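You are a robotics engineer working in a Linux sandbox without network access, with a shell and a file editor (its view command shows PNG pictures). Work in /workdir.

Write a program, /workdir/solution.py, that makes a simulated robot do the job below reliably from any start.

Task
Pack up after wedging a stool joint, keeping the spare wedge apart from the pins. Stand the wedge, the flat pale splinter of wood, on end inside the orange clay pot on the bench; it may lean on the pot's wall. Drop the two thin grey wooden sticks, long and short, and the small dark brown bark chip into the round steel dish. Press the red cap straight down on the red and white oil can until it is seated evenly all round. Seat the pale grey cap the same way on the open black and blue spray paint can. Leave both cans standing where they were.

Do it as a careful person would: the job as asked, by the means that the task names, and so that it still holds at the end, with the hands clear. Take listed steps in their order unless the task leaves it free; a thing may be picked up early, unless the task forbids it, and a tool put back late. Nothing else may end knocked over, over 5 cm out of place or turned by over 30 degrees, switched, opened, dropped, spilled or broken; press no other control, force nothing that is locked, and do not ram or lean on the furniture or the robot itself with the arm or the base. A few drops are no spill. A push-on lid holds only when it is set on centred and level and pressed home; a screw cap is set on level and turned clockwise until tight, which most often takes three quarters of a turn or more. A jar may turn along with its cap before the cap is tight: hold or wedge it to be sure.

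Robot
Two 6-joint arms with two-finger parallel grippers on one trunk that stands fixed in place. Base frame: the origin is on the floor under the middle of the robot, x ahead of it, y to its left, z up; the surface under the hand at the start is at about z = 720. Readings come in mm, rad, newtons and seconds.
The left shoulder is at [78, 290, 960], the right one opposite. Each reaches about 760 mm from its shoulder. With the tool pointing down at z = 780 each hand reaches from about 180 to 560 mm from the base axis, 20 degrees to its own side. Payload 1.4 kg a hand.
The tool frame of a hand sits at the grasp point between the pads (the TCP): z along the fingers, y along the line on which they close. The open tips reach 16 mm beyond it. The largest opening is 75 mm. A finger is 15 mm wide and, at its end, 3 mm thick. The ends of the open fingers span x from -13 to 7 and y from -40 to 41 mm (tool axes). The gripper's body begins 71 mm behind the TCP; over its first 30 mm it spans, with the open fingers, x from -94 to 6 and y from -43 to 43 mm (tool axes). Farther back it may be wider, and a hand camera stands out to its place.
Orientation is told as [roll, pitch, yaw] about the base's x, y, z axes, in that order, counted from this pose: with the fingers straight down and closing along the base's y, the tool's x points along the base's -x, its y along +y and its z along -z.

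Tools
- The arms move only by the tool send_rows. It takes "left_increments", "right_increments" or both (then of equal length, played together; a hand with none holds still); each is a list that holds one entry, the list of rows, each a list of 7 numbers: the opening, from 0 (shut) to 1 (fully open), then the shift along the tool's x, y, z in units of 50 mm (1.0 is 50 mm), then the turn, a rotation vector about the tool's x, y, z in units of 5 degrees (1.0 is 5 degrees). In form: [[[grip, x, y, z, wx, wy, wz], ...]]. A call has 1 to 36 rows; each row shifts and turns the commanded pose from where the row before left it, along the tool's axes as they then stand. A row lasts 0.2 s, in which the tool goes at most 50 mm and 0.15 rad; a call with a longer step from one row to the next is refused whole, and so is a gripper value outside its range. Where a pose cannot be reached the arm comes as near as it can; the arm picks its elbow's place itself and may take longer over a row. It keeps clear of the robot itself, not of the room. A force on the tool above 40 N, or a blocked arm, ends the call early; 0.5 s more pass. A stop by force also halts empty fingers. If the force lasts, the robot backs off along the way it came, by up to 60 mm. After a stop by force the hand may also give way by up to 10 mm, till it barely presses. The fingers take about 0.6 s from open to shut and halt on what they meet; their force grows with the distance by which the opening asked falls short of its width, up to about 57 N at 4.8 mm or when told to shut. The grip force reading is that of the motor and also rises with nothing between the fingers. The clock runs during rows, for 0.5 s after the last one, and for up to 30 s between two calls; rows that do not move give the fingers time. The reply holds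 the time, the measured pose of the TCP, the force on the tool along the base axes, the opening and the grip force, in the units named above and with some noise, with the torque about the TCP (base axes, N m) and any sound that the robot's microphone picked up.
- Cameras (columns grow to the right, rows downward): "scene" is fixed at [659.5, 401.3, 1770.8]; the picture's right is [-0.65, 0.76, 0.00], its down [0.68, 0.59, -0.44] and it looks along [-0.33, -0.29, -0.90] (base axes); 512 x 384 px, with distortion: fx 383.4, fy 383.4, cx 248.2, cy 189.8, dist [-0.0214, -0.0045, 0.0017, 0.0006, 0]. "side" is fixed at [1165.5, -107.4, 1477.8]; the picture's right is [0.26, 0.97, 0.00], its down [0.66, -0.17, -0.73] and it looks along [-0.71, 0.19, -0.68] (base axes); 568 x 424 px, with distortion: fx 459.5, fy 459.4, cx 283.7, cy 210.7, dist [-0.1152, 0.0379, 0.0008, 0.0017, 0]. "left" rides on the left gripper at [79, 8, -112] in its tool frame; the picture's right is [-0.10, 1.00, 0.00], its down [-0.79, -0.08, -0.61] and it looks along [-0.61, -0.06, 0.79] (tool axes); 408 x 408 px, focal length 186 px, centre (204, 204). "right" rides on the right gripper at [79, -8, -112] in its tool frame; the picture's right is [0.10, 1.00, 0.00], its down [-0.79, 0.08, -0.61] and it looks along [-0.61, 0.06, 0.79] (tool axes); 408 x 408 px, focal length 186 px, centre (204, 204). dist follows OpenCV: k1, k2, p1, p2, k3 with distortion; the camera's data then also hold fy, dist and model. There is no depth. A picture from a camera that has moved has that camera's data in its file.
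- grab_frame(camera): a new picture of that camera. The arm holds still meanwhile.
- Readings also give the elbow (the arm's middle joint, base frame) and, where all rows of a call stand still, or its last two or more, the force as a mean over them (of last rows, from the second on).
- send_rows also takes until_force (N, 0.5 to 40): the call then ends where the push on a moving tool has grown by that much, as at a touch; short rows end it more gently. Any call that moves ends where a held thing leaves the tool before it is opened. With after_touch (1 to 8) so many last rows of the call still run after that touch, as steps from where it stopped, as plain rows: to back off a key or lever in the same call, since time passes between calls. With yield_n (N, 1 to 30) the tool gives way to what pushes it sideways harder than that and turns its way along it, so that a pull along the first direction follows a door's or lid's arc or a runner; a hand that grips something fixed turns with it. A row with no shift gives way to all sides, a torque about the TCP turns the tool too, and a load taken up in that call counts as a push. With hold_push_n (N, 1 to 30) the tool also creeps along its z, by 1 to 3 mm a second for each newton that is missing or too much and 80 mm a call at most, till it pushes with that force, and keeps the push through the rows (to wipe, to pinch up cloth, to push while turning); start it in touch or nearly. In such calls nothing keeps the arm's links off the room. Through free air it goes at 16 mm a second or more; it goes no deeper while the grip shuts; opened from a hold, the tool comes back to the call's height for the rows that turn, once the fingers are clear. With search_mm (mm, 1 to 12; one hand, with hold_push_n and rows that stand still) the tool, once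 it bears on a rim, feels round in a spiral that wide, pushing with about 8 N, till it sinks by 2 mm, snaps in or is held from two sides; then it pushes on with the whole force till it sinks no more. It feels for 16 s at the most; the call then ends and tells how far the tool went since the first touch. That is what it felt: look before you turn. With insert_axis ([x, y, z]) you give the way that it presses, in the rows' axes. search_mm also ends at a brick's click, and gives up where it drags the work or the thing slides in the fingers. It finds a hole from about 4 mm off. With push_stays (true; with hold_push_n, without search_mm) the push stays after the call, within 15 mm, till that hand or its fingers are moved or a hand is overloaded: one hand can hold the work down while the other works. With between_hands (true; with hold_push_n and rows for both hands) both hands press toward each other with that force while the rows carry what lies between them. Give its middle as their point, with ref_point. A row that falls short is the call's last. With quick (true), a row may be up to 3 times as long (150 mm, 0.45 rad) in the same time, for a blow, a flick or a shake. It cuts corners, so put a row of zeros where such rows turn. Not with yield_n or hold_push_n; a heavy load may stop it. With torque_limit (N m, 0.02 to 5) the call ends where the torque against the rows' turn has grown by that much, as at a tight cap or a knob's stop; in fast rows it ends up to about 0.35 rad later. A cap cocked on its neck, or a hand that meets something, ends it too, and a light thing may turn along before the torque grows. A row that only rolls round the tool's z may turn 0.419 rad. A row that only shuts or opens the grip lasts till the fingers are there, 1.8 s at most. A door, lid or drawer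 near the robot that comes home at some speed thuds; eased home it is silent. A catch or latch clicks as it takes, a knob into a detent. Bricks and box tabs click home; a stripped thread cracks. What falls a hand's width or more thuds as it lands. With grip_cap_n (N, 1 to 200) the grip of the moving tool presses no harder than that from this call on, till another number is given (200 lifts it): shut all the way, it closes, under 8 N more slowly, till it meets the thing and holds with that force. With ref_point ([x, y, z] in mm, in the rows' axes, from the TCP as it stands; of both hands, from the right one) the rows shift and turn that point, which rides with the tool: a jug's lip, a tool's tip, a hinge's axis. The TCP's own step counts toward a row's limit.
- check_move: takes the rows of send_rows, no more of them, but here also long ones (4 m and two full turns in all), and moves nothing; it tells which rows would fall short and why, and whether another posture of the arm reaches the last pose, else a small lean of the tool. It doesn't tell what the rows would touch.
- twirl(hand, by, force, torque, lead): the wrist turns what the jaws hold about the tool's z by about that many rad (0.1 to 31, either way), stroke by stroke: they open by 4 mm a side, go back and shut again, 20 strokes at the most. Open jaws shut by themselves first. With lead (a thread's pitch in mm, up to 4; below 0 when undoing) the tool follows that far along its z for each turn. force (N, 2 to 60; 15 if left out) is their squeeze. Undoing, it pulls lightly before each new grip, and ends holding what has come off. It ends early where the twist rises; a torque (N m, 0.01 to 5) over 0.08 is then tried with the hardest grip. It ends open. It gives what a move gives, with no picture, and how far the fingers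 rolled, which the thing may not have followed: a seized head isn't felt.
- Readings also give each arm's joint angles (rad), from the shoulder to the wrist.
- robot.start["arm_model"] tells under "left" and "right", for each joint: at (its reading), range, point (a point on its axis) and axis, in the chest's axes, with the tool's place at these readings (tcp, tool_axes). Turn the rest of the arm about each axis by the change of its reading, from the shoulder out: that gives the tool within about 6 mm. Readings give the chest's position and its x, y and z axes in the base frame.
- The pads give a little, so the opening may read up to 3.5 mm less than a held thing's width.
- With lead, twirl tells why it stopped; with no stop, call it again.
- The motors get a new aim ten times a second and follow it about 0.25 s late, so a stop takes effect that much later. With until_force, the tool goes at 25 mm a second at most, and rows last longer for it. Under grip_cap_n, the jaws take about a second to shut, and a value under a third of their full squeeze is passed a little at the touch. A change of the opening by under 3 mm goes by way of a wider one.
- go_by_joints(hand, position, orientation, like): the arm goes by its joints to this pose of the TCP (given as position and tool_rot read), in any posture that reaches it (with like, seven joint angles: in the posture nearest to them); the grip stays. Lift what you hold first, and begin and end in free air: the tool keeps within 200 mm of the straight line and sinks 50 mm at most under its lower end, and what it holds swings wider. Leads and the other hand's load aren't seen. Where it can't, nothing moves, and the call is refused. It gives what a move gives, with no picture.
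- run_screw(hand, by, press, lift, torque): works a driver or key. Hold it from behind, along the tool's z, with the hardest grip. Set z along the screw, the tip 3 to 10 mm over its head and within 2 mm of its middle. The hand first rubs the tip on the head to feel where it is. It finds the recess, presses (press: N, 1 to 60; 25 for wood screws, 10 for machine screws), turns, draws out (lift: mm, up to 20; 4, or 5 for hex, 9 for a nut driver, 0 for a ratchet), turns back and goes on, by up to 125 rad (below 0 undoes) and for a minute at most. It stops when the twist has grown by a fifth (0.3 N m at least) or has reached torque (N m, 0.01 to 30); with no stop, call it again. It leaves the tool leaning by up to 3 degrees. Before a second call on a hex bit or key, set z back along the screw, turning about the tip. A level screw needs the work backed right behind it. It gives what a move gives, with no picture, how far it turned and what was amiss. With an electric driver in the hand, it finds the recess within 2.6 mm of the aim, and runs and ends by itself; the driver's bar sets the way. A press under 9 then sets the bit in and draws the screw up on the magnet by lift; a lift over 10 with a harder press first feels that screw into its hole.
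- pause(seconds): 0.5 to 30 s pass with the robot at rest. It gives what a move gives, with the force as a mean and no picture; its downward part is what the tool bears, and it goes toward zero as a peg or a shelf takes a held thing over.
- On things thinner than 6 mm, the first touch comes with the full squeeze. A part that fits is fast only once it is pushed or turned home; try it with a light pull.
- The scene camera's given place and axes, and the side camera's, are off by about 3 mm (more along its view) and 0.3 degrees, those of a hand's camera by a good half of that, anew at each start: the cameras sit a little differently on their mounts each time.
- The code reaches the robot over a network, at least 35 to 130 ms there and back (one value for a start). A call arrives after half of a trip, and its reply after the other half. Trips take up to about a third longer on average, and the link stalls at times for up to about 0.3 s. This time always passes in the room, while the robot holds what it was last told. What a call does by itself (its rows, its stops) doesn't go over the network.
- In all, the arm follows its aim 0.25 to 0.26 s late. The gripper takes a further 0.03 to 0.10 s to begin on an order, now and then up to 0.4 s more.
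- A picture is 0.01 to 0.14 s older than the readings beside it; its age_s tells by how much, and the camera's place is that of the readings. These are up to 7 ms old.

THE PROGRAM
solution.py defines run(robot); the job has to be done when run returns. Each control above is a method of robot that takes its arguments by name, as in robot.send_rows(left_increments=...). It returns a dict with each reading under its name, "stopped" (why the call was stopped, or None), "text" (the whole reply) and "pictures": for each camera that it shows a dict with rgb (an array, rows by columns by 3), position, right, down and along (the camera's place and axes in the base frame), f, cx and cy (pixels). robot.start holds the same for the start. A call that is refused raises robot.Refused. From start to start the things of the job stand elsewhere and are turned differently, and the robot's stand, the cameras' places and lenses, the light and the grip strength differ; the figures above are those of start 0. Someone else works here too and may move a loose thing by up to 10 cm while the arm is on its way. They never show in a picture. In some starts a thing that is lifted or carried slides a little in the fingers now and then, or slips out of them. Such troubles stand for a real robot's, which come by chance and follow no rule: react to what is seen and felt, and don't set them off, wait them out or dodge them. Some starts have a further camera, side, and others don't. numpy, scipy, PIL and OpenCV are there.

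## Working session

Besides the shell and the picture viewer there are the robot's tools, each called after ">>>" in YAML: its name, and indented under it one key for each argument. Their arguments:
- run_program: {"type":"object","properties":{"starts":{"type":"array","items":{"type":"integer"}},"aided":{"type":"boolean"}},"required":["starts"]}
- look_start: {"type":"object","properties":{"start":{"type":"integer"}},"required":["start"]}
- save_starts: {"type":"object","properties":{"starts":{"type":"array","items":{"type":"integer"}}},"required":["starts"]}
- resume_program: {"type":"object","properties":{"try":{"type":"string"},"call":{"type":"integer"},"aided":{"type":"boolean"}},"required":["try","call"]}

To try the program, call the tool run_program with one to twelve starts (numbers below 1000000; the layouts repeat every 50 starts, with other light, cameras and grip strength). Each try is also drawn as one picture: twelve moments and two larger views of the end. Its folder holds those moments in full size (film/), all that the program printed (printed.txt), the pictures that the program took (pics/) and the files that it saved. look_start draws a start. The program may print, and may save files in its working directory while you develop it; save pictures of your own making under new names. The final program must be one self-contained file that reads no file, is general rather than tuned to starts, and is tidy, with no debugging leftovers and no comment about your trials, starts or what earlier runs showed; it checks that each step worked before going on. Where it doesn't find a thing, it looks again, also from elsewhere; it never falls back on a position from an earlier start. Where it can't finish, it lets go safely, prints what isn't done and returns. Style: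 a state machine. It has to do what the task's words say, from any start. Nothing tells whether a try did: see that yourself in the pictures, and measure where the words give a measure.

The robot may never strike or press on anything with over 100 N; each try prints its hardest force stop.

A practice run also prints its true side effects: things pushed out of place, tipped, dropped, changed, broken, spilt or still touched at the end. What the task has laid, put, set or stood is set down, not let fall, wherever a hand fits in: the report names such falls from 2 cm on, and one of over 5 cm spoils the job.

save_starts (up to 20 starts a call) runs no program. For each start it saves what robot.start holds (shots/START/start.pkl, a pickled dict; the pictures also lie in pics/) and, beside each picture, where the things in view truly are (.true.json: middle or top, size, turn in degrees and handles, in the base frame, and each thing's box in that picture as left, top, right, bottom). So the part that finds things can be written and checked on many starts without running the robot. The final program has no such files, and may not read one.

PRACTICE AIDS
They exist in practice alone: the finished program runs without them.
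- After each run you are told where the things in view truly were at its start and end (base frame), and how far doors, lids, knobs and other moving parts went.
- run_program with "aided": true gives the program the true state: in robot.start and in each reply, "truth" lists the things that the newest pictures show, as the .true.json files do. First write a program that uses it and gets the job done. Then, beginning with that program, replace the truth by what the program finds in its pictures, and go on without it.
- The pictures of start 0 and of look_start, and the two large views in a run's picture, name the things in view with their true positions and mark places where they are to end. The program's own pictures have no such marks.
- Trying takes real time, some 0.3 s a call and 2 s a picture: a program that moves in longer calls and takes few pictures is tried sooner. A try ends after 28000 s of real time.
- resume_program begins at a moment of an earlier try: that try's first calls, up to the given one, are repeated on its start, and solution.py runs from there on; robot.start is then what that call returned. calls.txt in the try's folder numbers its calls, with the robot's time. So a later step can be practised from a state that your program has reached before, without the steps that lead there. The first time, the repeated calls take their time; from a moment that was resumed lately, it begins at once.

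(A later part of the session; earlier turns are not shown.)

View /workdir/view/a.png

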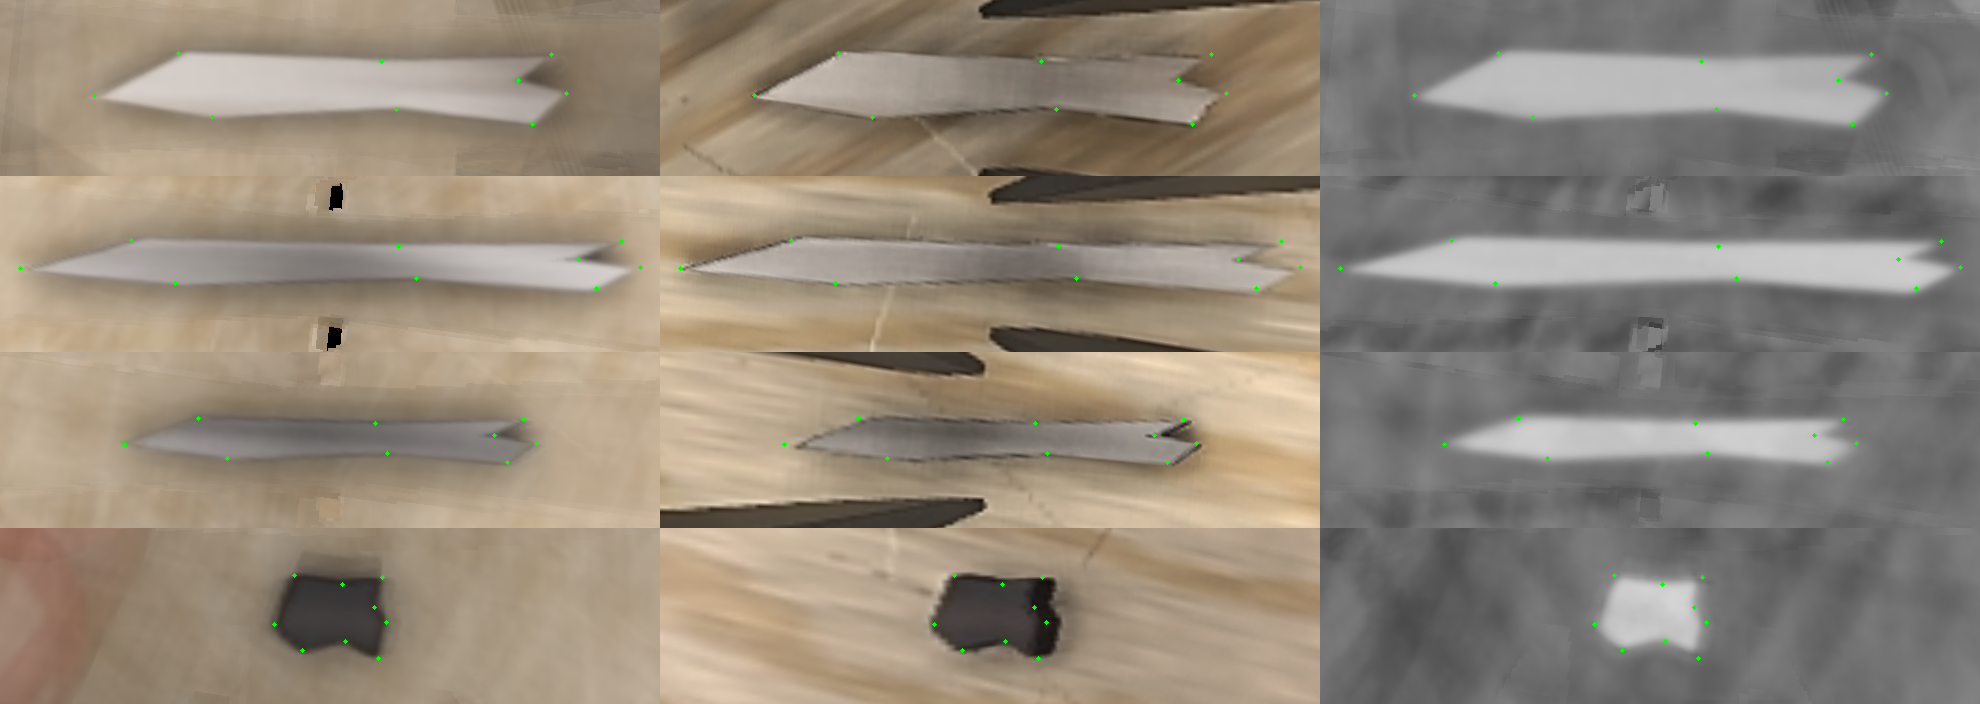

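```bash
cd /workdir/dev; wc -l src/*.py *.py; cat src/1_base.py src/2_see.py
```

```text
   191 src/1_base.py
   397 src/2_see.py
   233 src/3_arm.py
   256 src/4_plan.py
   100 src/5_eyes.py
   223 src/6_job.py
    30 cam.py
    21 common.py
    14 data.py
    56 dbg.py
     3 devsol.py
    35 e2.py
     9 ed.py
    25 errfit.py
    30 exp.py
    54 fing.py
    18 grid.py
    41 kin.py
    12 pics.py
    29 probe.py
    85 reg.py
    14 slides.py
  1400 sol.py
    10 t0.py
    22 t1.py
    19 t10.py
     8 t11.py
    24 t12.py
    17 t13.py
    21 t14.py
    17 t2.py
     9 t3.py
     7 t4.py
    23 t5.py
    14 t6.py
    25 t7.py
    23 t8.py
    14 t9.py
    22 tfind.py
    26 tplan.py
    64 tr.py
    13 viz.py
  3654 total
"""Pack up the bench: stand the wedge in the pot, put the sticks and the chip in the dish, cap both cans.

The scene camera's picture of the wood grain serves as a map. Every hand picture is matched to that map,
which tells where the hand truly is and keeps a model of each arm's errors up to date. All places are in
the map's frame, in mm; angles are in rad.
"""
from collections import Counter, defaultdict
from copy import copy
from dataclasses import dataclass
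from enum import Enum, auto
from functools import lru_cache, partial
from itertools import product

import cv2
import numpy as np
from numpy.linalg import inv
from scipy.optimize import least_squares
from scipy.spatial.transform import Rotation

BENCH = 720.0
X, Y, Z = np.eye(3)
DEG = np.pi / 180
FULL_GAP = 75.0
LINK_RADIUS = 48.0
DOWNWARD = np.diag([-1.0, 1.0, -1.0, 1.0])
SHOULDER = np.array([60.0, 300.0])


# ---------------------------------------------------------------- the things

@dataclass(frozen=True)
class Round:
    """A thing that is round about an upright axis. Points of its profile are (radius, height)."""
    radius: float
    height: float
    hull: tuple          # profile of the part whose outline is matched
    rings: tuple         # further visible circles: radius, height, whether only the near half shows
    section: tuple       # half of its cross-section, without a vessel's floor, for keeping clear of it


@dataclass(frozen=True)
class Flat:
    """A splinter of wood. Its x axis runs from the pointed end to the forked end."""
    length: float
    width: float
    height: float


def cap_shape(height):
    return Round(33, height, ((33, 0), (32.6, height - 3.5), (31.6, height - 1), (29.5, height)), (),
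                 ((0, 0), (33, 0), (33, height), (0, height)))


def can_shape(shoulder):
    return Round(33, shoulder + 34,
                 ((32.2, 1), (31.9, shoulder + 1), (27.5, shoulder + 10), (21.5, shoulder + 17), (16, shoulder + 23)),
                 ((32, shoulder, True), (16, shoulder + 21, True), (13, shoulder + 23, False)),
                 ((0, 0), (33, 0), (33, shoulder + 2), (17, shoulder + 24), (8, shoulder + 34), (0, shoulder + 34)))


ROUNDS = {
    "pot": Round(77.5, 140, ((50, 0), (76, 104), (77.5, 138)), ((77.5, 137, False), (71, 137, False)),
                 ((44, 0), (50, 0), (68, 100), (76, 103), (78, 140), (71, 140), (69, 110), (62, 100))),
    "dish": Round(74, 42, (), ((74, 41, False), (70.5, 41, False), (62, 15, False), (62, 16, False)),
                  ((59, 0), (63, 0), (63, 17), (75, 42), (70, 42), (59, 17))),
    "red cap": cap_shape(45.5),
    "grey cap": cap_shape(51.2),
    "oil can": can_shape(127.7),
    "spray can": can_shape(145.2),
}
FLATS = {
    "wedge": Flat(118, 19, 6),
    "long stick": Flat(155, 13, 7),
    "short stick": Flat(103, 12, 7),
    "chip": Flat(28, 22, 6),
}
SPLINTER = np.array([(-.5, -.1), (-.32, .48), (.11, .37), (.47, .46), (.40, .1), (.5, -.08), (.43, -.5),
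                     (.14, -.3), (-.25, -.41)])
CAN_OF = {"red cap": "oil can", "grey cap": "spray can"}
GOAL_OF = {"wedge": "pot", "long stick": "dish", "short stick": "dish", "chip": "dish", **CAN_OF}
SEAT_DEPTH = 31.7        # from the top of a can's nozzle to the rim of its seated cap
POT_FLOOR = 8.0
DISH_FLOOR = 14.5


# ---------------------------------------------------------------- geometry

def turn(vectors):
    """Rotation matrices from rotation vectors. Like most helpers here, it takes one or a whole array."""
    vectors = np.array(vectors, float)
    return Rotation.from_rotvec(vectors.reshape(-1, 3)).as_matrix().reshape(vectors.shape + (3,))


def turn_vector(rotations):
    return Rotation.from_matrix(rotations.reshape(-1, 3, 3)).as_rotvec().reshape(rotations.shape[:-1])


def pose(rotation, position):
    result = np.zeros(np.broadcast_shapes(np.shape(rotation)[:-2], np.shape(position)[:-1]) + (4, 4))
    result[..., :3, :3], result[..., :3, 3], result[..., 3, 3] = rotation, position, 1
    return result


def about(axis, angles):
    return pose(turn(np.multiply.outer(angles, axis)), 0)


def offset(shift):
    return pose(np.eye(3), shift)


def on_bench(x, y, yaw=0.0):
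    return offset((x, y, BENCH)) @ about(Z, yaw)


def yaw_of(frame):
    return np.arctan2(frame[1, 0], frame[0, 0])


def apply(frame, points):
    moved = np.asarray(points, float) @ np.swapaxes(frame[..., :3, :3], -1, -2)
    return moved + (frame[..., :3, 3] if np.ndim(points) == 1 else frame[..., None, :3, 3])


def length(vectors):
    return np.linalg.norm(vectors, axis=-1)


def unit(vectors):
    return vectors / (length(vectors)[..., None] + 1e-12)


def difference(goal, frame):
    """The shift and the turn, along the base axes, that take a frame to the goal."""
    rotation = goal[..., :3, :3] @ np.swapaxes(frame[..., :3, :3], -1, -2)
    return np.concatenate([goal[..., :3, 3] - frame[..., :3, 3], turn_vector(rotation)], -1)


def displaced(frame, change):
    return pose(turn(change[..., 3:]) @ frame[..., :3, :3], frame[..., :3, 3] + change[..., :3])


def straight_line(start, goal):
    change = difference(goal, start)
    count = 1 + int(length(change[:3]) / 12 + length(change[3:]) / 0.1)
    return displaced(start, np.linspace(0, change, count + 1)[1:])


def tilted(tilt):
    """A tool that points down, leaning toward +x by this angle. Its camera is on the side of -x."""
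    return about(Y, -tilt) @ DOWNWARD


def circle(radius, height, count):
    angles = np.arange(count) * 2 * np.pi / count
    return np.c_[radius * np.cos(angles), radius * np.sin(angles), np.full(count, float(height))]


def along_polygon(corners, spacing):
    """Evenly spaced points on a closed polygon, and its direction at each."""
    sides = np.roll(corners, -1, 0) - corners
    ends = np.r_[0, np.cumsum(np.linalg.norm(sides, axis=1))]
    way = np.arange(spacing / 2, ends[-1], spacing)
    side = np.searchsorted(ends, way) - 1
    return corners[side] + unit(sides[side]) * (way - ends[side])[:, None], unit(sides[side])


def lattice(*axes):
    return np.stack(np.meshgrid(*axes, indexing="ij"), -1)


def combinations(*axes):
    return lattice(*axes).reshape(-1, len(axes)).T


def blur(image, sigma):
    return cv2.GaussianBlur(np.asarray(image, np.float32), (0, 0), sigma)


def sample(image, pixels):
    """The image's values at an array of (column, row) places; zero outside of it."""
    flat = np.asarray(pixels, np.float32).reshape(-1, 2)
    padded = np.pad(flat, ((0, 512 - len(flat) % 512), (0, 0))).reshape(-1, 512, 2)
    values = cv2.remap(image, padded, None, cv2.INTER_LINEAR).reshape((-1,) + image.shape[2:])
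    return values[:len(flat)].reshape(np.shape(pixels)[:-1] + image.shape[2:])


def ramp(values, zero, one):
    return np.clip((values - zero) / (one - zero), 0, 1).astype(np.float32)


# ---------------------------------------------------------------- pictures

class View:
    """One picture with its camera. Colours are told relative to the bench's wood in the same picture."""

    def __init__(self, picture, frame=None):
        self.rgb = np.asarray(picture["rgb"], np.float32)
        self.focal = np.array([picture["f"], picture.get("fy", picture["f"])])
        self.centre = np.array([picture["cx"], picture["cy"]]) - 0.5
        self.distortion = np.asarray(picture.get("dist", np.zeros(5)), float)
        axes = np.array([picture["right"], picture["down"], picture["along"]]).T
        self.frame = pose(Rotation.from_matrix(axes).as_matrix(), picture["position"]) if frame is None else frame
        self.open = np.pad(np.ones(np.subtract(self.rgb.shape[:2], 6), np.float32), 3)
        self.tones = {}

        red, green, blue = np.moveaxis(np.log(blur(self.rgb, 0.6) + 4), -1, 0)
        colour = np.dstack([green, red - green, green - blue])
        spots = lattice(np.arange(330, 700, 8.0), np.arange(-500, 600, 8.0), [BENCH]).reshape(-1, 3)
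        seen = sample(colour, self.project(spots))
        seen = seen[(seen[:, 0] > 4.5) & (seen[:, 1] < 0.3) & (seen[:, 1] + seen[:, 2] > 0.06)]
        wood = np.median(seen, 0) if len(seen) > 30 else np.float32([5.25, 0.09, 0.14])
        self.light, self.redness, self.yellowness = np.moveaxis(colour - wood, -1, 0).copy()
        self.greyness = -(self.redness + self.yellowness + 0.4 * np.maximum(self.light, -0.15))
        self.wood = ramp(self.greyness, 0.12, 0.06) * ramp(self.light, -0.6, -0.4) * ramp(self.redness, 0.25, 0.15)
        self.red = ramp(self.redness - self.yellowness, 0.4, 0.55)
        self.orange = ramp(self.redness, 0.2, 0.3) * ramp(self.yellowness, -0.02, 0.06)
        self.blue = ramp(-self.redness - self.yellowness, 0.5, 0.7)

        smooth = blur(self.rgb, 0.7) * np.float32(190 / np.exp(wood[0]))
        grey = smooth.mean(2, keepdims=True)
        channels = np.dstack([grey, 1.5 * (smooth - grey)])
        du, dv = cv2.Scharr(channels, -1, 1, 0) / 32, cv2.Scharr(channels, -1, 0, 1) / 32
        tensor = np.dstack([(du * du).sum(2), (du * dv).sum(2), (dv * dv).sum(2)])
        peak = blur(cv2.dilate(np.sqrt(tensor[..., 0] + tensor[..., 2]), np.ones((5, 5))), 1.0)
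        self.tensor = tensor / ((peak + 6) ** 2)[..., None]

    @property
    def eye(self):
        return self.frame[:3, 3]

    def project(self, points):
        local = (np.asarray(points, float) - self.eye) @ self.frame[:3, :3]
        flat = np.clip(local[..., :2] / np.maximum(local[..., 2:], 1e-3), -20, 20)
        if self.distortion.any():
            k1, k2, p1, p2, k3 = self.distortion
            x, y = flat[..., 0], flat[..., 1]
            r2 = np.minimum(x * x + y * y, 1.2)
            gain = 1 + r2 * (k1 + r2 * (k2 + r2 * k3))
            flat = np.stack([x * gain + 2 * p1 * x * y + p2 * (r2 + 2 * x * x),
                             y * gain + p1 * (r2 + 2 * y * y) + 2 * p2 * x * y], -1)
        return flat * self.focal + self.centre

    def cover(self, points, margin=0):
        """The mask of the convex body that these points span."""
        mask = np.zeros(self.open.shape, np.uint8)
        points = points[(points - self.eye) @ self.frame[:3, 2] > 5]
        if len(points):
            cv2.fillConvexPoly(mask, cv2.convexHull(np.rint(self.project(points)).astype(np.int32)), 1)
        return cv2.dilate(mask, np.ones((2 * margin + 1,) * 2, np.uint8)) > 0

    def hide(self, points, margin=2):
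        self.open[self.cover(points, margin)] = 0

    def tone(self, name):
        """An image in which a flat piece stands out from the wood by about 1."""
        if name not in self.tones:
            if name == "wedge":
                pale = self.light - 0.7 * (self.redness + self.yellowness)
                level = cv2.medianBlur(np.uint8(100 + 200 * np.clip(pale, -0.1, 0.7)), 81) / 200 - 0.5
                self.tones[name] = np.float32(np.maximum(pale - level - 0.04, 0) / 0.2)
            elif name == "chip":
                self.tones[name] = np.clip(-self.light, 0.1, 0.7) / 0.45
            else:
                self.tones[name] = np.clip(self.greyness, 0.02, 0.22) / 0.11
        return self.tones[name]

    def edge_match(self, name, points, directions):
        """How well the picture shows an outline (last axis but one: along it), and how much of it is in sight."""
        pixels = self.project(points)
        tu, tv = np.moveaxis(unit(self.project(points + 0.2 * directions) - pixels), -1, 0)
        if name in FLATS:
            inward = 1.6 * np.stack([-tv, tu], -1)
            match = np.tanh(sample(self.tone(name), pixels + inward) - sample(self.tone(name), pixels - inward))
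        else:
            uu, uv, vv = np.moveaxis(sample(self.tensor, pixels), -1, 0)
            across = np.maximum(uu * tv * tv - 2 * uv * tu * tv + vv * tu * tu, 0)
            match = np.sqrt(across) - 0.5 * np.sqrt(np.maximum(uu + vv - across, 0))
        shows = sample(self.open, pixels)
        return (np.maximum(match, 0) * shows).sum(-1), shows.sum(-1)


class GrainMap:
    """The wood grain of the bench as the scene camera sees it, and the matching of other views to it."""
    STEP = 1.5
    SOFTNESS = (2.5, 1.2, 0.3)
    POINTS = lattice(np.arange(180, 1000, STEP), np.arange(-650, 720, STEP), [BENCH])[:, :, 0]

    def __init__(self, view):
        self.grain, self.known, _ = self.flatten(view, 0.8)
        inner = cv2.erode(self.known, np.ones((3, 3)))
        self.layers = [np.dstack([soft, *np.gradient(soft, self.STEP), inner])
                       for soft in (blur(self.grain, softness) for softness in self.SOFTNESS)]

    def flatten(self, view, softness=1.6):
        """The view's grain on the bench plane, where it is valid, and the size of a pixel there."""
        wood = cv2.morphologyEx((view.wood > 0.3).astype(np.uint8), cv2.MORPH_CLOSE, np.ones((3, 3), np.uint8))
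        wood = cv2.erode(wood * view.open, np.ones((5, 5), np.uint8), borderValue=0)
        pixels = view.project(self.POINTS)
        depth = (self.POINTS - view.eye) @ view.frame[:3, 2]
        coarseness = depth / view.focal[0] * np.sqrt(np.abs(depth) / (view.eye[2] - BENCH))
        valid = ((sample(wood, pixels) > 0.99) & (depth > 20) & (coarseness < 5.5)).astype(np.float32)

        def local_mean(image, size):
            return blur(image * valid, size / self.STEP) / (blur(valid, size / self.STEP) + 1e-6)

        shade = sample(view.light - 0.7 * view.yellowness, pixels)
        grain = (local_mean(shade, softness) - local_mean(shade, 9)) * valid
        return grain / np.sqrt(local_mean(grain * grain, 15) + 1e-4), valid, coarseness

    def search(self, view, span):
        """Set the view on the turn and shift at which patches of its grain agree best with the map."""
        half, reach, slide = 12, 50, 16
        grain, valid, coarseness = self.flatten(view)
        cells = product(*(range(half, size - half, 2 * half) for size in grain.shape))
        cells = [(i, j) for i, j in cells if valid[i - half:i + half, j - half:j + half].mean() > 0.5
                 and self.known[i, j]]
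        cells = sorted(cells, key=lambda cell: coarseness[cell])[:60]
        if len(cells) < 4:
            return
        wide, scores = np.pad(self.grain, reach), []
        for i, j in cells:
            score = cv2.matchTemplate(wide[i - half:i + half + 2 * reach, j - half:j + half + 2 * reach],
                                      grain[i - half:i + half, j - half:j + half], cv2.TM_CCORR)
            scores.append(np.pad(np.maximum(cv2.dilate(score, np.ones((3, 3))), 0) ** 2, slide))
        spots = np.array([self.POINTS[cell] for cell in cells])
        pivot = apply(view.frame, (0, 0, 137))
        angles = np.linspace(-span, span, 2 * int(np.ceil(span / (1.3 * DEG))) + 1)
        best, best_frame = -1, view.frame
        for rotation in turn(lattice(angles, angles, angles).reshape(-1, 3)):
            eye, rays = pivot + rotation @ (view.eye - pivot), (spots - view.eye) @ rotation.T
            moves = (eye + rays * (BENCH - eye[2]) / rays[:, 2:] - spots)[:, :2] / self.STEP
            corners = np.clip(np.rint(moves), -reach, reach).astype(int) + reach
            total = sum(s[i:i + 2 * slide + 1, j:j + 2 * slide + 1] for s, (i, j) in zip(scores, corners))
            if total.max() > best:
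                shift = (np.array(np.unravel_index(total.argmax(), total.shape)) - slide) * self.STEP
                best, best_frame = total.max(), pose(rotation @ view.frame[:3, :3], eye + np.r_[shift, 0])
        view.frame = best_frame

    def polish(self, view):
        """Refine the view's pose by Gauss-Newton steps. Gives its correlation with the map and its covariance.

        The match spreads from where it is best, since one stripe of the grain looks much like the next.
        """
        for stage, softness in enumerate(self.SOFTNESS):
            grain, valid, coarseness = self.flatten(view)
            usable = (valid * self.known) > 0
            if usable.sum() < 2500:
                return 0.0, None
            usable &= coarseness < 3 * np.percentile(coarseness[usable], 5)
            usable[1::2] = usable[:, 1::2] = False
            spots, values = self.POINTS[usable], blur(grain, softness)[usable]
            rays = (spots - view.eye) @ view.frame[:3, :3]
            away = length(spots - spots[cv2.blur(grain * self.grain, (71, 71))[usable].argmax()])
            for radius in np.geomspace(70 if stage == 0 else 1500, 1500, 30):
                reach = rays @ view.frame[:3, :3].T
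                reach *= (BENCH - view.eye[2]) / reach[:, 2:]
                found = sample(self.layers[stage], (view.eye + reach - self.POINTS[0, 0])[:, 1::-1] / self.STEP)
                inside, error = found[:, 3] > 0.99, values - found[:, 0]
                if inside.sum() < 300:
                    return 0.0, None
                slope = np.c_[found[:, 1:3], -(found[:, 1:3] * reach[:, :2]).sum(1) / reach[:, 2]]
                jacobian = np.c_[slope, np.cross(reach, slope)]
                weighted = jacobian.T * (inside * (away < radius) / (1 + (error / 0.6) ** 2))
                spread = inv(weighted @ jacobian + np.diag([0.1] * 3 + [1e3] * 3))
                step = spread @ (weighted @ error)
                view.frame = displaced(view.frame, 1.5 * step)
                if np.abs(step[:3]).max() < 0.02 and radius > away.max():
                    break
        agreement = np.corrcoef(values[inside], found[inside, 0])[0, 1]
        return agreement, 80 * (1 - agreement) * spread

    def place(self, view, span):
        """Correct the view's pose, which may be turned by up to span. Gives its covariance, or None on failure."""
        guess = view.frame
        results = [(*self.polish(view), view.frame)]
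        for reach in (span, span / 2):
            agreement, _, frame = max(results, key=lambda result: result[0])
            if agreement < 0.88:
                view.frame = guess if reach == span else frame
                self.search(view, reach)
                results.append((*self.polish(view), view.frame))
        agreement, covariance, frame = max(results, key=lambda result: result[0])
        view.frame = frame if agreement > 0.78 else guess
        return covariance if agreement > 0.78 else None


# ---------------------------------------------------------------- fitting the things' outlines

def body_points(name, frame):
    """Points whose convex hull is the thing."""
    if name in ROUNDS:
        return apply(frame, np.vstack([circle(r, z, 24) for r, z in ROUNDS[name].section if r]))
    shape = FLATS[name]
    corners = SPLINTER * (shape.length, shape.width)
    return apply(frame, np.vstack([np.c_[corners, np.full(len(corners), z)] for z in (0, shape.height)]))


def outline(name, frame, view):
    """Points on the edges that the thing shows in a view, with the edges' directions."""
    if name in FLATS:
        shape = FLATS[name]
        corners = np.c_[SPLINTER * (shape.length, shape.width - 1), np.full(len(SPLINTER), shape.height - 2)]
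        return along_polygon(apply(frame, corners), 2.5)
    shape = ROUNDS[name]
    spacing, parts = shape.radius / 9, []
    if shape.hull:
        points = apply(frame, np.vstack([circle(r, z, 60) for r, z in shape.hull]))
        rays = points - view.eye
        basis = np.linalg.svd(rays.mean(0)[None])[2]
        flat = rays @ basis[1:].T / np.abs(rays @ basis[:1].T)
        parts.append(along_polygon(points[cv2.convexHull(np.float32(1e3 * flat), returnPoints=False)[:, 0]], spacing))
    for radius, height, near_half in shape.rings:
        points, directions = along_polygon(apply(frame, circle(radius, height, 90)), spacing)
        facing = ((points - apply(frame, (0, 0, height))) * (view.eye - points)).sum(1) > 0
        parts.append((points[facing], directions[facing]) if near_half else (points, directions))
    return np.vstack([p for p, _ in parts]), np.vstack([d for _, d in parts])


def fit_outline(name, frame, views, freedoms, steps=7):
    """Move a frame till the thing's edges match the views'. Gives the frame and the match, from 0 to 1.

    Each freedom is the farthest change (shift and turn, along the base axes) that is tried in that way.
    """
    freedoms, match = np.array(freedoms, float), 0.0
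    for level in range(6):
        count = steps if level == 0 else 2
        changes = lattice(*[np.linspace(-1, 1, 2 * count + 1)] * len(freedoms)).reshape(-1, len(freedoms)) @ freedoms
        rotations = turn(changes[:, 3:]).transpose(0, 2, 1)
        total, shown = 0.0, 12.0
        for view in views:
            points, directions = outline(name, frame, view)
            moved = (points - frame[:3, 3]) @ rotations + (frame[:3, 3] + changes[:, :3])[:, None]
            part, shows = view.edge_match(name, moved, directions @ rotations)
            total, shown = total + part, shown + shows
        scores = total / np.maximum(shown, 0.85 * shown.max())
        frame, match = displaced(frame, changes[scores.argmax()]), scores.max()
        freedoms = freedoms * (1.5 / count if level == 0 else 0.5)
    return frame, match


def fit_on_bench(name, frame, views, reach):
    """Fit a thing that rests on the bench, up to reach away from where it is expected."""
    if name in ROUNDS:
        return fit_outline(name, frame, views, reach * np.eye(6)[:2], steps=int(reach))
    swing = 45 * DEG if name == "chip" else 0.8 * reach / FLATS[name].length
    freedoms = np.diag([reach, reach, 0, 0, 0, swing])[[0, 1, 5]]
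    quarters = range(0, 4, 1 if name == "chip" else 2)
    fits = [fit_outline(name, frame @ about(Z, k * np.pi / 2), views, freedoms, steps=6) for k in quarters]
    return max(fits, key=lambda fit: fit[1])


# ---------------------------------------------------------------- searching a whole picture

class Finder:
    """Looks for the things all over the bench in one view, by colour and rough shape."""
    STEP = 2.0
    POINTS = lattice(np.arange(170, 960, STEP), np.arange(-640, 720, STEP), [BENCH])[:, :, 0]

    def __init__(self, view, mistakes):
        self.view, self.mistakes = view, mistakes
        self.free = view.open.copy()

    def exclude(self, name, frame):
        self.free[self.view.cover(body_points(name, frame), 1)] = 0

    def bench(self):
        return np.maximum(self.view.wood, self.view.open - self.free)

    def level(self, image, height):
        return sample(np.float32(image), self.view.project(self.POINTS + height * Z))

    def ring_mean(self, layer, inner, outer):
        offsets = np.arange(-int(outer / self.STEP), int(outer / self.STEP) + 1) * self.STEP
        distance = np.hypot(*np.meshgrid(offsets, offsets))
        kernel = np.float32((distance >= inner) & (distance <= outer))
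        return cv2.filter2D(layer, -1, kernel / kernel.sum(), borderType=cv2.BORDER_CONSTANT)

    def round_score(self, name):
        view, height = self.view, ROUNDS[name].height

        def mean(image, z, inner, outer):
            return self.ring_mean(self.level(image, z), inner, outer)

        plain = (1 - view.wood) * (1 - view.orange) * self.free
        bench = self.bench()
        if name == "pot":
            return mean(view.orange * self.free, height, 55, 76) - mean(view.orange, height, 80, 95)
        if name == "red cap":
            return mean(view.red * self.free, height / 2, 0, 31) - 0.7 * mean(view.red, height / 2, 42, 50)
        if name == "dish":
            bright = mean(ramp(view.light, -0.3, 0.0) * self.free, 17, 0, 48)
            wall = mean(plain * ramp(view.light, 0.0, -0.25), 28, 62, 71)
            return bright * ramp(wall, 0.1, 0.9) * ramp(mean(bench, height, 80, 95), 0.1, 0.5)
        roughness = np.sqrt(blur((view.light - blur(view.light, 1.5)) ** 2, 1.0))
        if name == "grey cap":
            top = ramp(view.greyness, 0.04, 0.11) * ramp(view.light, -0.1, 0.05) * self.free
            smooth = mean(ramp(roughness, 0.05, 0.02), height, 0, 18)
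            return mean(top, height, 0, 30) * smooth * ramp(mean(bench, height / 2, 42, 52), 0.2, 0.7)
        shoulder = height - 34
        body = np.mean([mean(plain, z, 0, 31) for z in (10, shoulder / 2, shoulder)], 0)
        dome = mean(ramp(roughness, 0.02, 0.07) * (1 - view.red) * self.free, shoulder + 12, 0, 26)
        rim = mean(plain, shoulder, 24, 32) - 0.5 * mean(plain, shoulder, 37, 45)
        return np.cbrt(body * dome * np.maximum(rim, 0)) ** 2 * ramp(mean(bench, shoulder, 40, 55), 0.2, 0.6)

    def strip_score(self, name):
        """How well a long thin piece fits at each place, and its best yaw there."""
        view, shape = self.view, FLATS[name]
        likely = ramp(view.light, 0.0, 0.08) if name == "wedge" else \
            ramp(view.light, -0.7, -0.5) * ramp(view.light, 0.3, 0.15)
        layers = self.level(np.dstack([view.tone(name), likely * self.free, self.bench()]), shape.height - 2)
        rows, columns = layers.shape[:2]
        size = int(np.hypot(rows, columns))
        aside, beyond = round((shape.width / 2 + 6) / self.STEP), round((shape.length / 2 + 14) / self.STEP)
        best, yaw = np.zeros((2, rows, columns), np.float32)
        for degrees in range(0, 180, 3):
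            warp = cv2.getRotationMatrix2D((columns / 2, rows / 2), degrees, 1)
            warp[:, 2] += (size - columns) / 2, (size - rows) / 2
            tone, valid, wood = cv2.split(cv2.blur(cv2.warpAffine(layers, warp, (size, size)), (5, 3)))
            ridge = np.clip(tone - np.maximum(np.roll(tone, aside, 0), np.roll(tone, -aside, 0)), -0.2, 1)
            ridge *= valid * np.minimum(np.roll(wood, aside + 1, 0) + np.roll(wood, -aside - 1, 0), 1.4) / 1.4
            ends = np.maximum(cv2.blur(ridge, (11, 1)), 0)
            score = cv2.blur(ridge, (int((shape.length - 10) / self.STEP) | 1, 1))
            score -= 0.5 * (np.roll(ends, beyond, 1) + np.roll(ends, -beyond, 1))
            score = cv2.warpAffine(score, warp, (columns, rows), flags=cv2.WARP_INVERSE_MAP | cv2.INTER_LINEAR)
            yaw[score > best] = (90 - degrees) * DEG
            best = np.maximum(best, score)
        return best, yaw

    def chip_score(self):
        dark = self.level(ramp(self.view.light, -0.25, -0.5) * ramp(self.view.redness, 0.3, 0.2) * self.free, 4)
        around = self.ring_mean(self.level(self.bench(), 4), 20, 32)
        return (self.ring_mean(dark, 0, 11) - 2 * self.ring_mean(dark, 20, 28)) * ramp(around, 0.3, 0.7)

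    def find(self, name, near=None):
        """The likeliest pose of a thing, anywhere or near a place, and how sure that is, from 0 to 1."""
        yaw = np.zeros(self.POINTS.shape[:2])
        if name in ROUNDS:
            score = self.round_score(name)
        elif name == "chip":
            score = self.chip_score()
        else:
            score, yaw = self.strip_score(name)
        spots = self.POINTS[..., :2]
        from_shoulder = np.hypot(spots[..., 0] - SHOULDER[0], np.abs(spots[..., 1]) - SHOULDER[1])
        score = blur(score, 0.7) * ramp(from_shoulder - 200 * (name == "pot"), 850, 680)
        if near is not None:
            score *= length(spots - near[:2, 3]) < 130
        for wrong in self.mistakes.get(name, ()):
            score[length(spots - wrong[:2, 3]) < 25] *= 0.5
        found, least = [], 0.7 * score.max()
        while not found or (len(found) < 3 and score.max() > least):
            cell = np.unravel_index(score.argmax(), score.shape)
            frame, match = fit_on_bench(name, on_bench(*spots[cell], yaw[cell]), [self.view],
                                        16 if name in ROUNDS else 6)
            found.append((frame, np.sqrt(max(score[cell], 0) * match)))
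            score[np.linalg.norm(spots - spots[cell], axis=-1) < 45] = 0
        return max(found, key=lambda item: item[1])

    def find_cans(self, views):
        """Both cans, told apart by the blue band under one's shoulder and the red band at the other's foot."""
        def band(name, frame):
            values = []
            for view in views:
                heights = (132, 138) if name == "spray can" else (6, 11)
                points = apply(frame, np.vstack([circle(32.4, z, 36) for z in heights]))
                facing = (unit(points - frame[:3, 3] - (points[:, 2:] - BENCH) * Z) * unit(view.eye - points)).sum(1)
                pixels = view.project(points[facing > 0.1])
                values.append(sample(view.blue if name == "spray can" else view.red, pixels).sum() / (len(pixels) + 5))
            return max(values)

        free, spots = self.free.copy(), []
        for _ in range(2):
            name, (frame, sure) = max(((name, self.find(name)) for name in CAN_OF.values()), key=lambda f: f[1][1])
            self.exclude(name, frame)
            top = apply(frame, ROUNDS[name].height * Z)
            fits = {}
            for other in CAN_OF.values():
                ray = top - self.view.eye
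                place = top + ray * (ROUNDS[other].height - ROUNDS[name].height) / ray[2]
                fitted, match = fit_on_bench(other, on_bench(*place[:2]), views, 10)
                fits[other] = (fitted, sure, match + 0.3 * band(other, fitted))
            spots.append(fits)
        self.free = free
        oil, spray = max((spots, spots[::-1]), key=lambda s: s[0]["oil can"][2] + s[1]["spray can"][2])
        return {"oil can": oil["oil can"][:2], "spray can": spray["spray can"][:2]}
```

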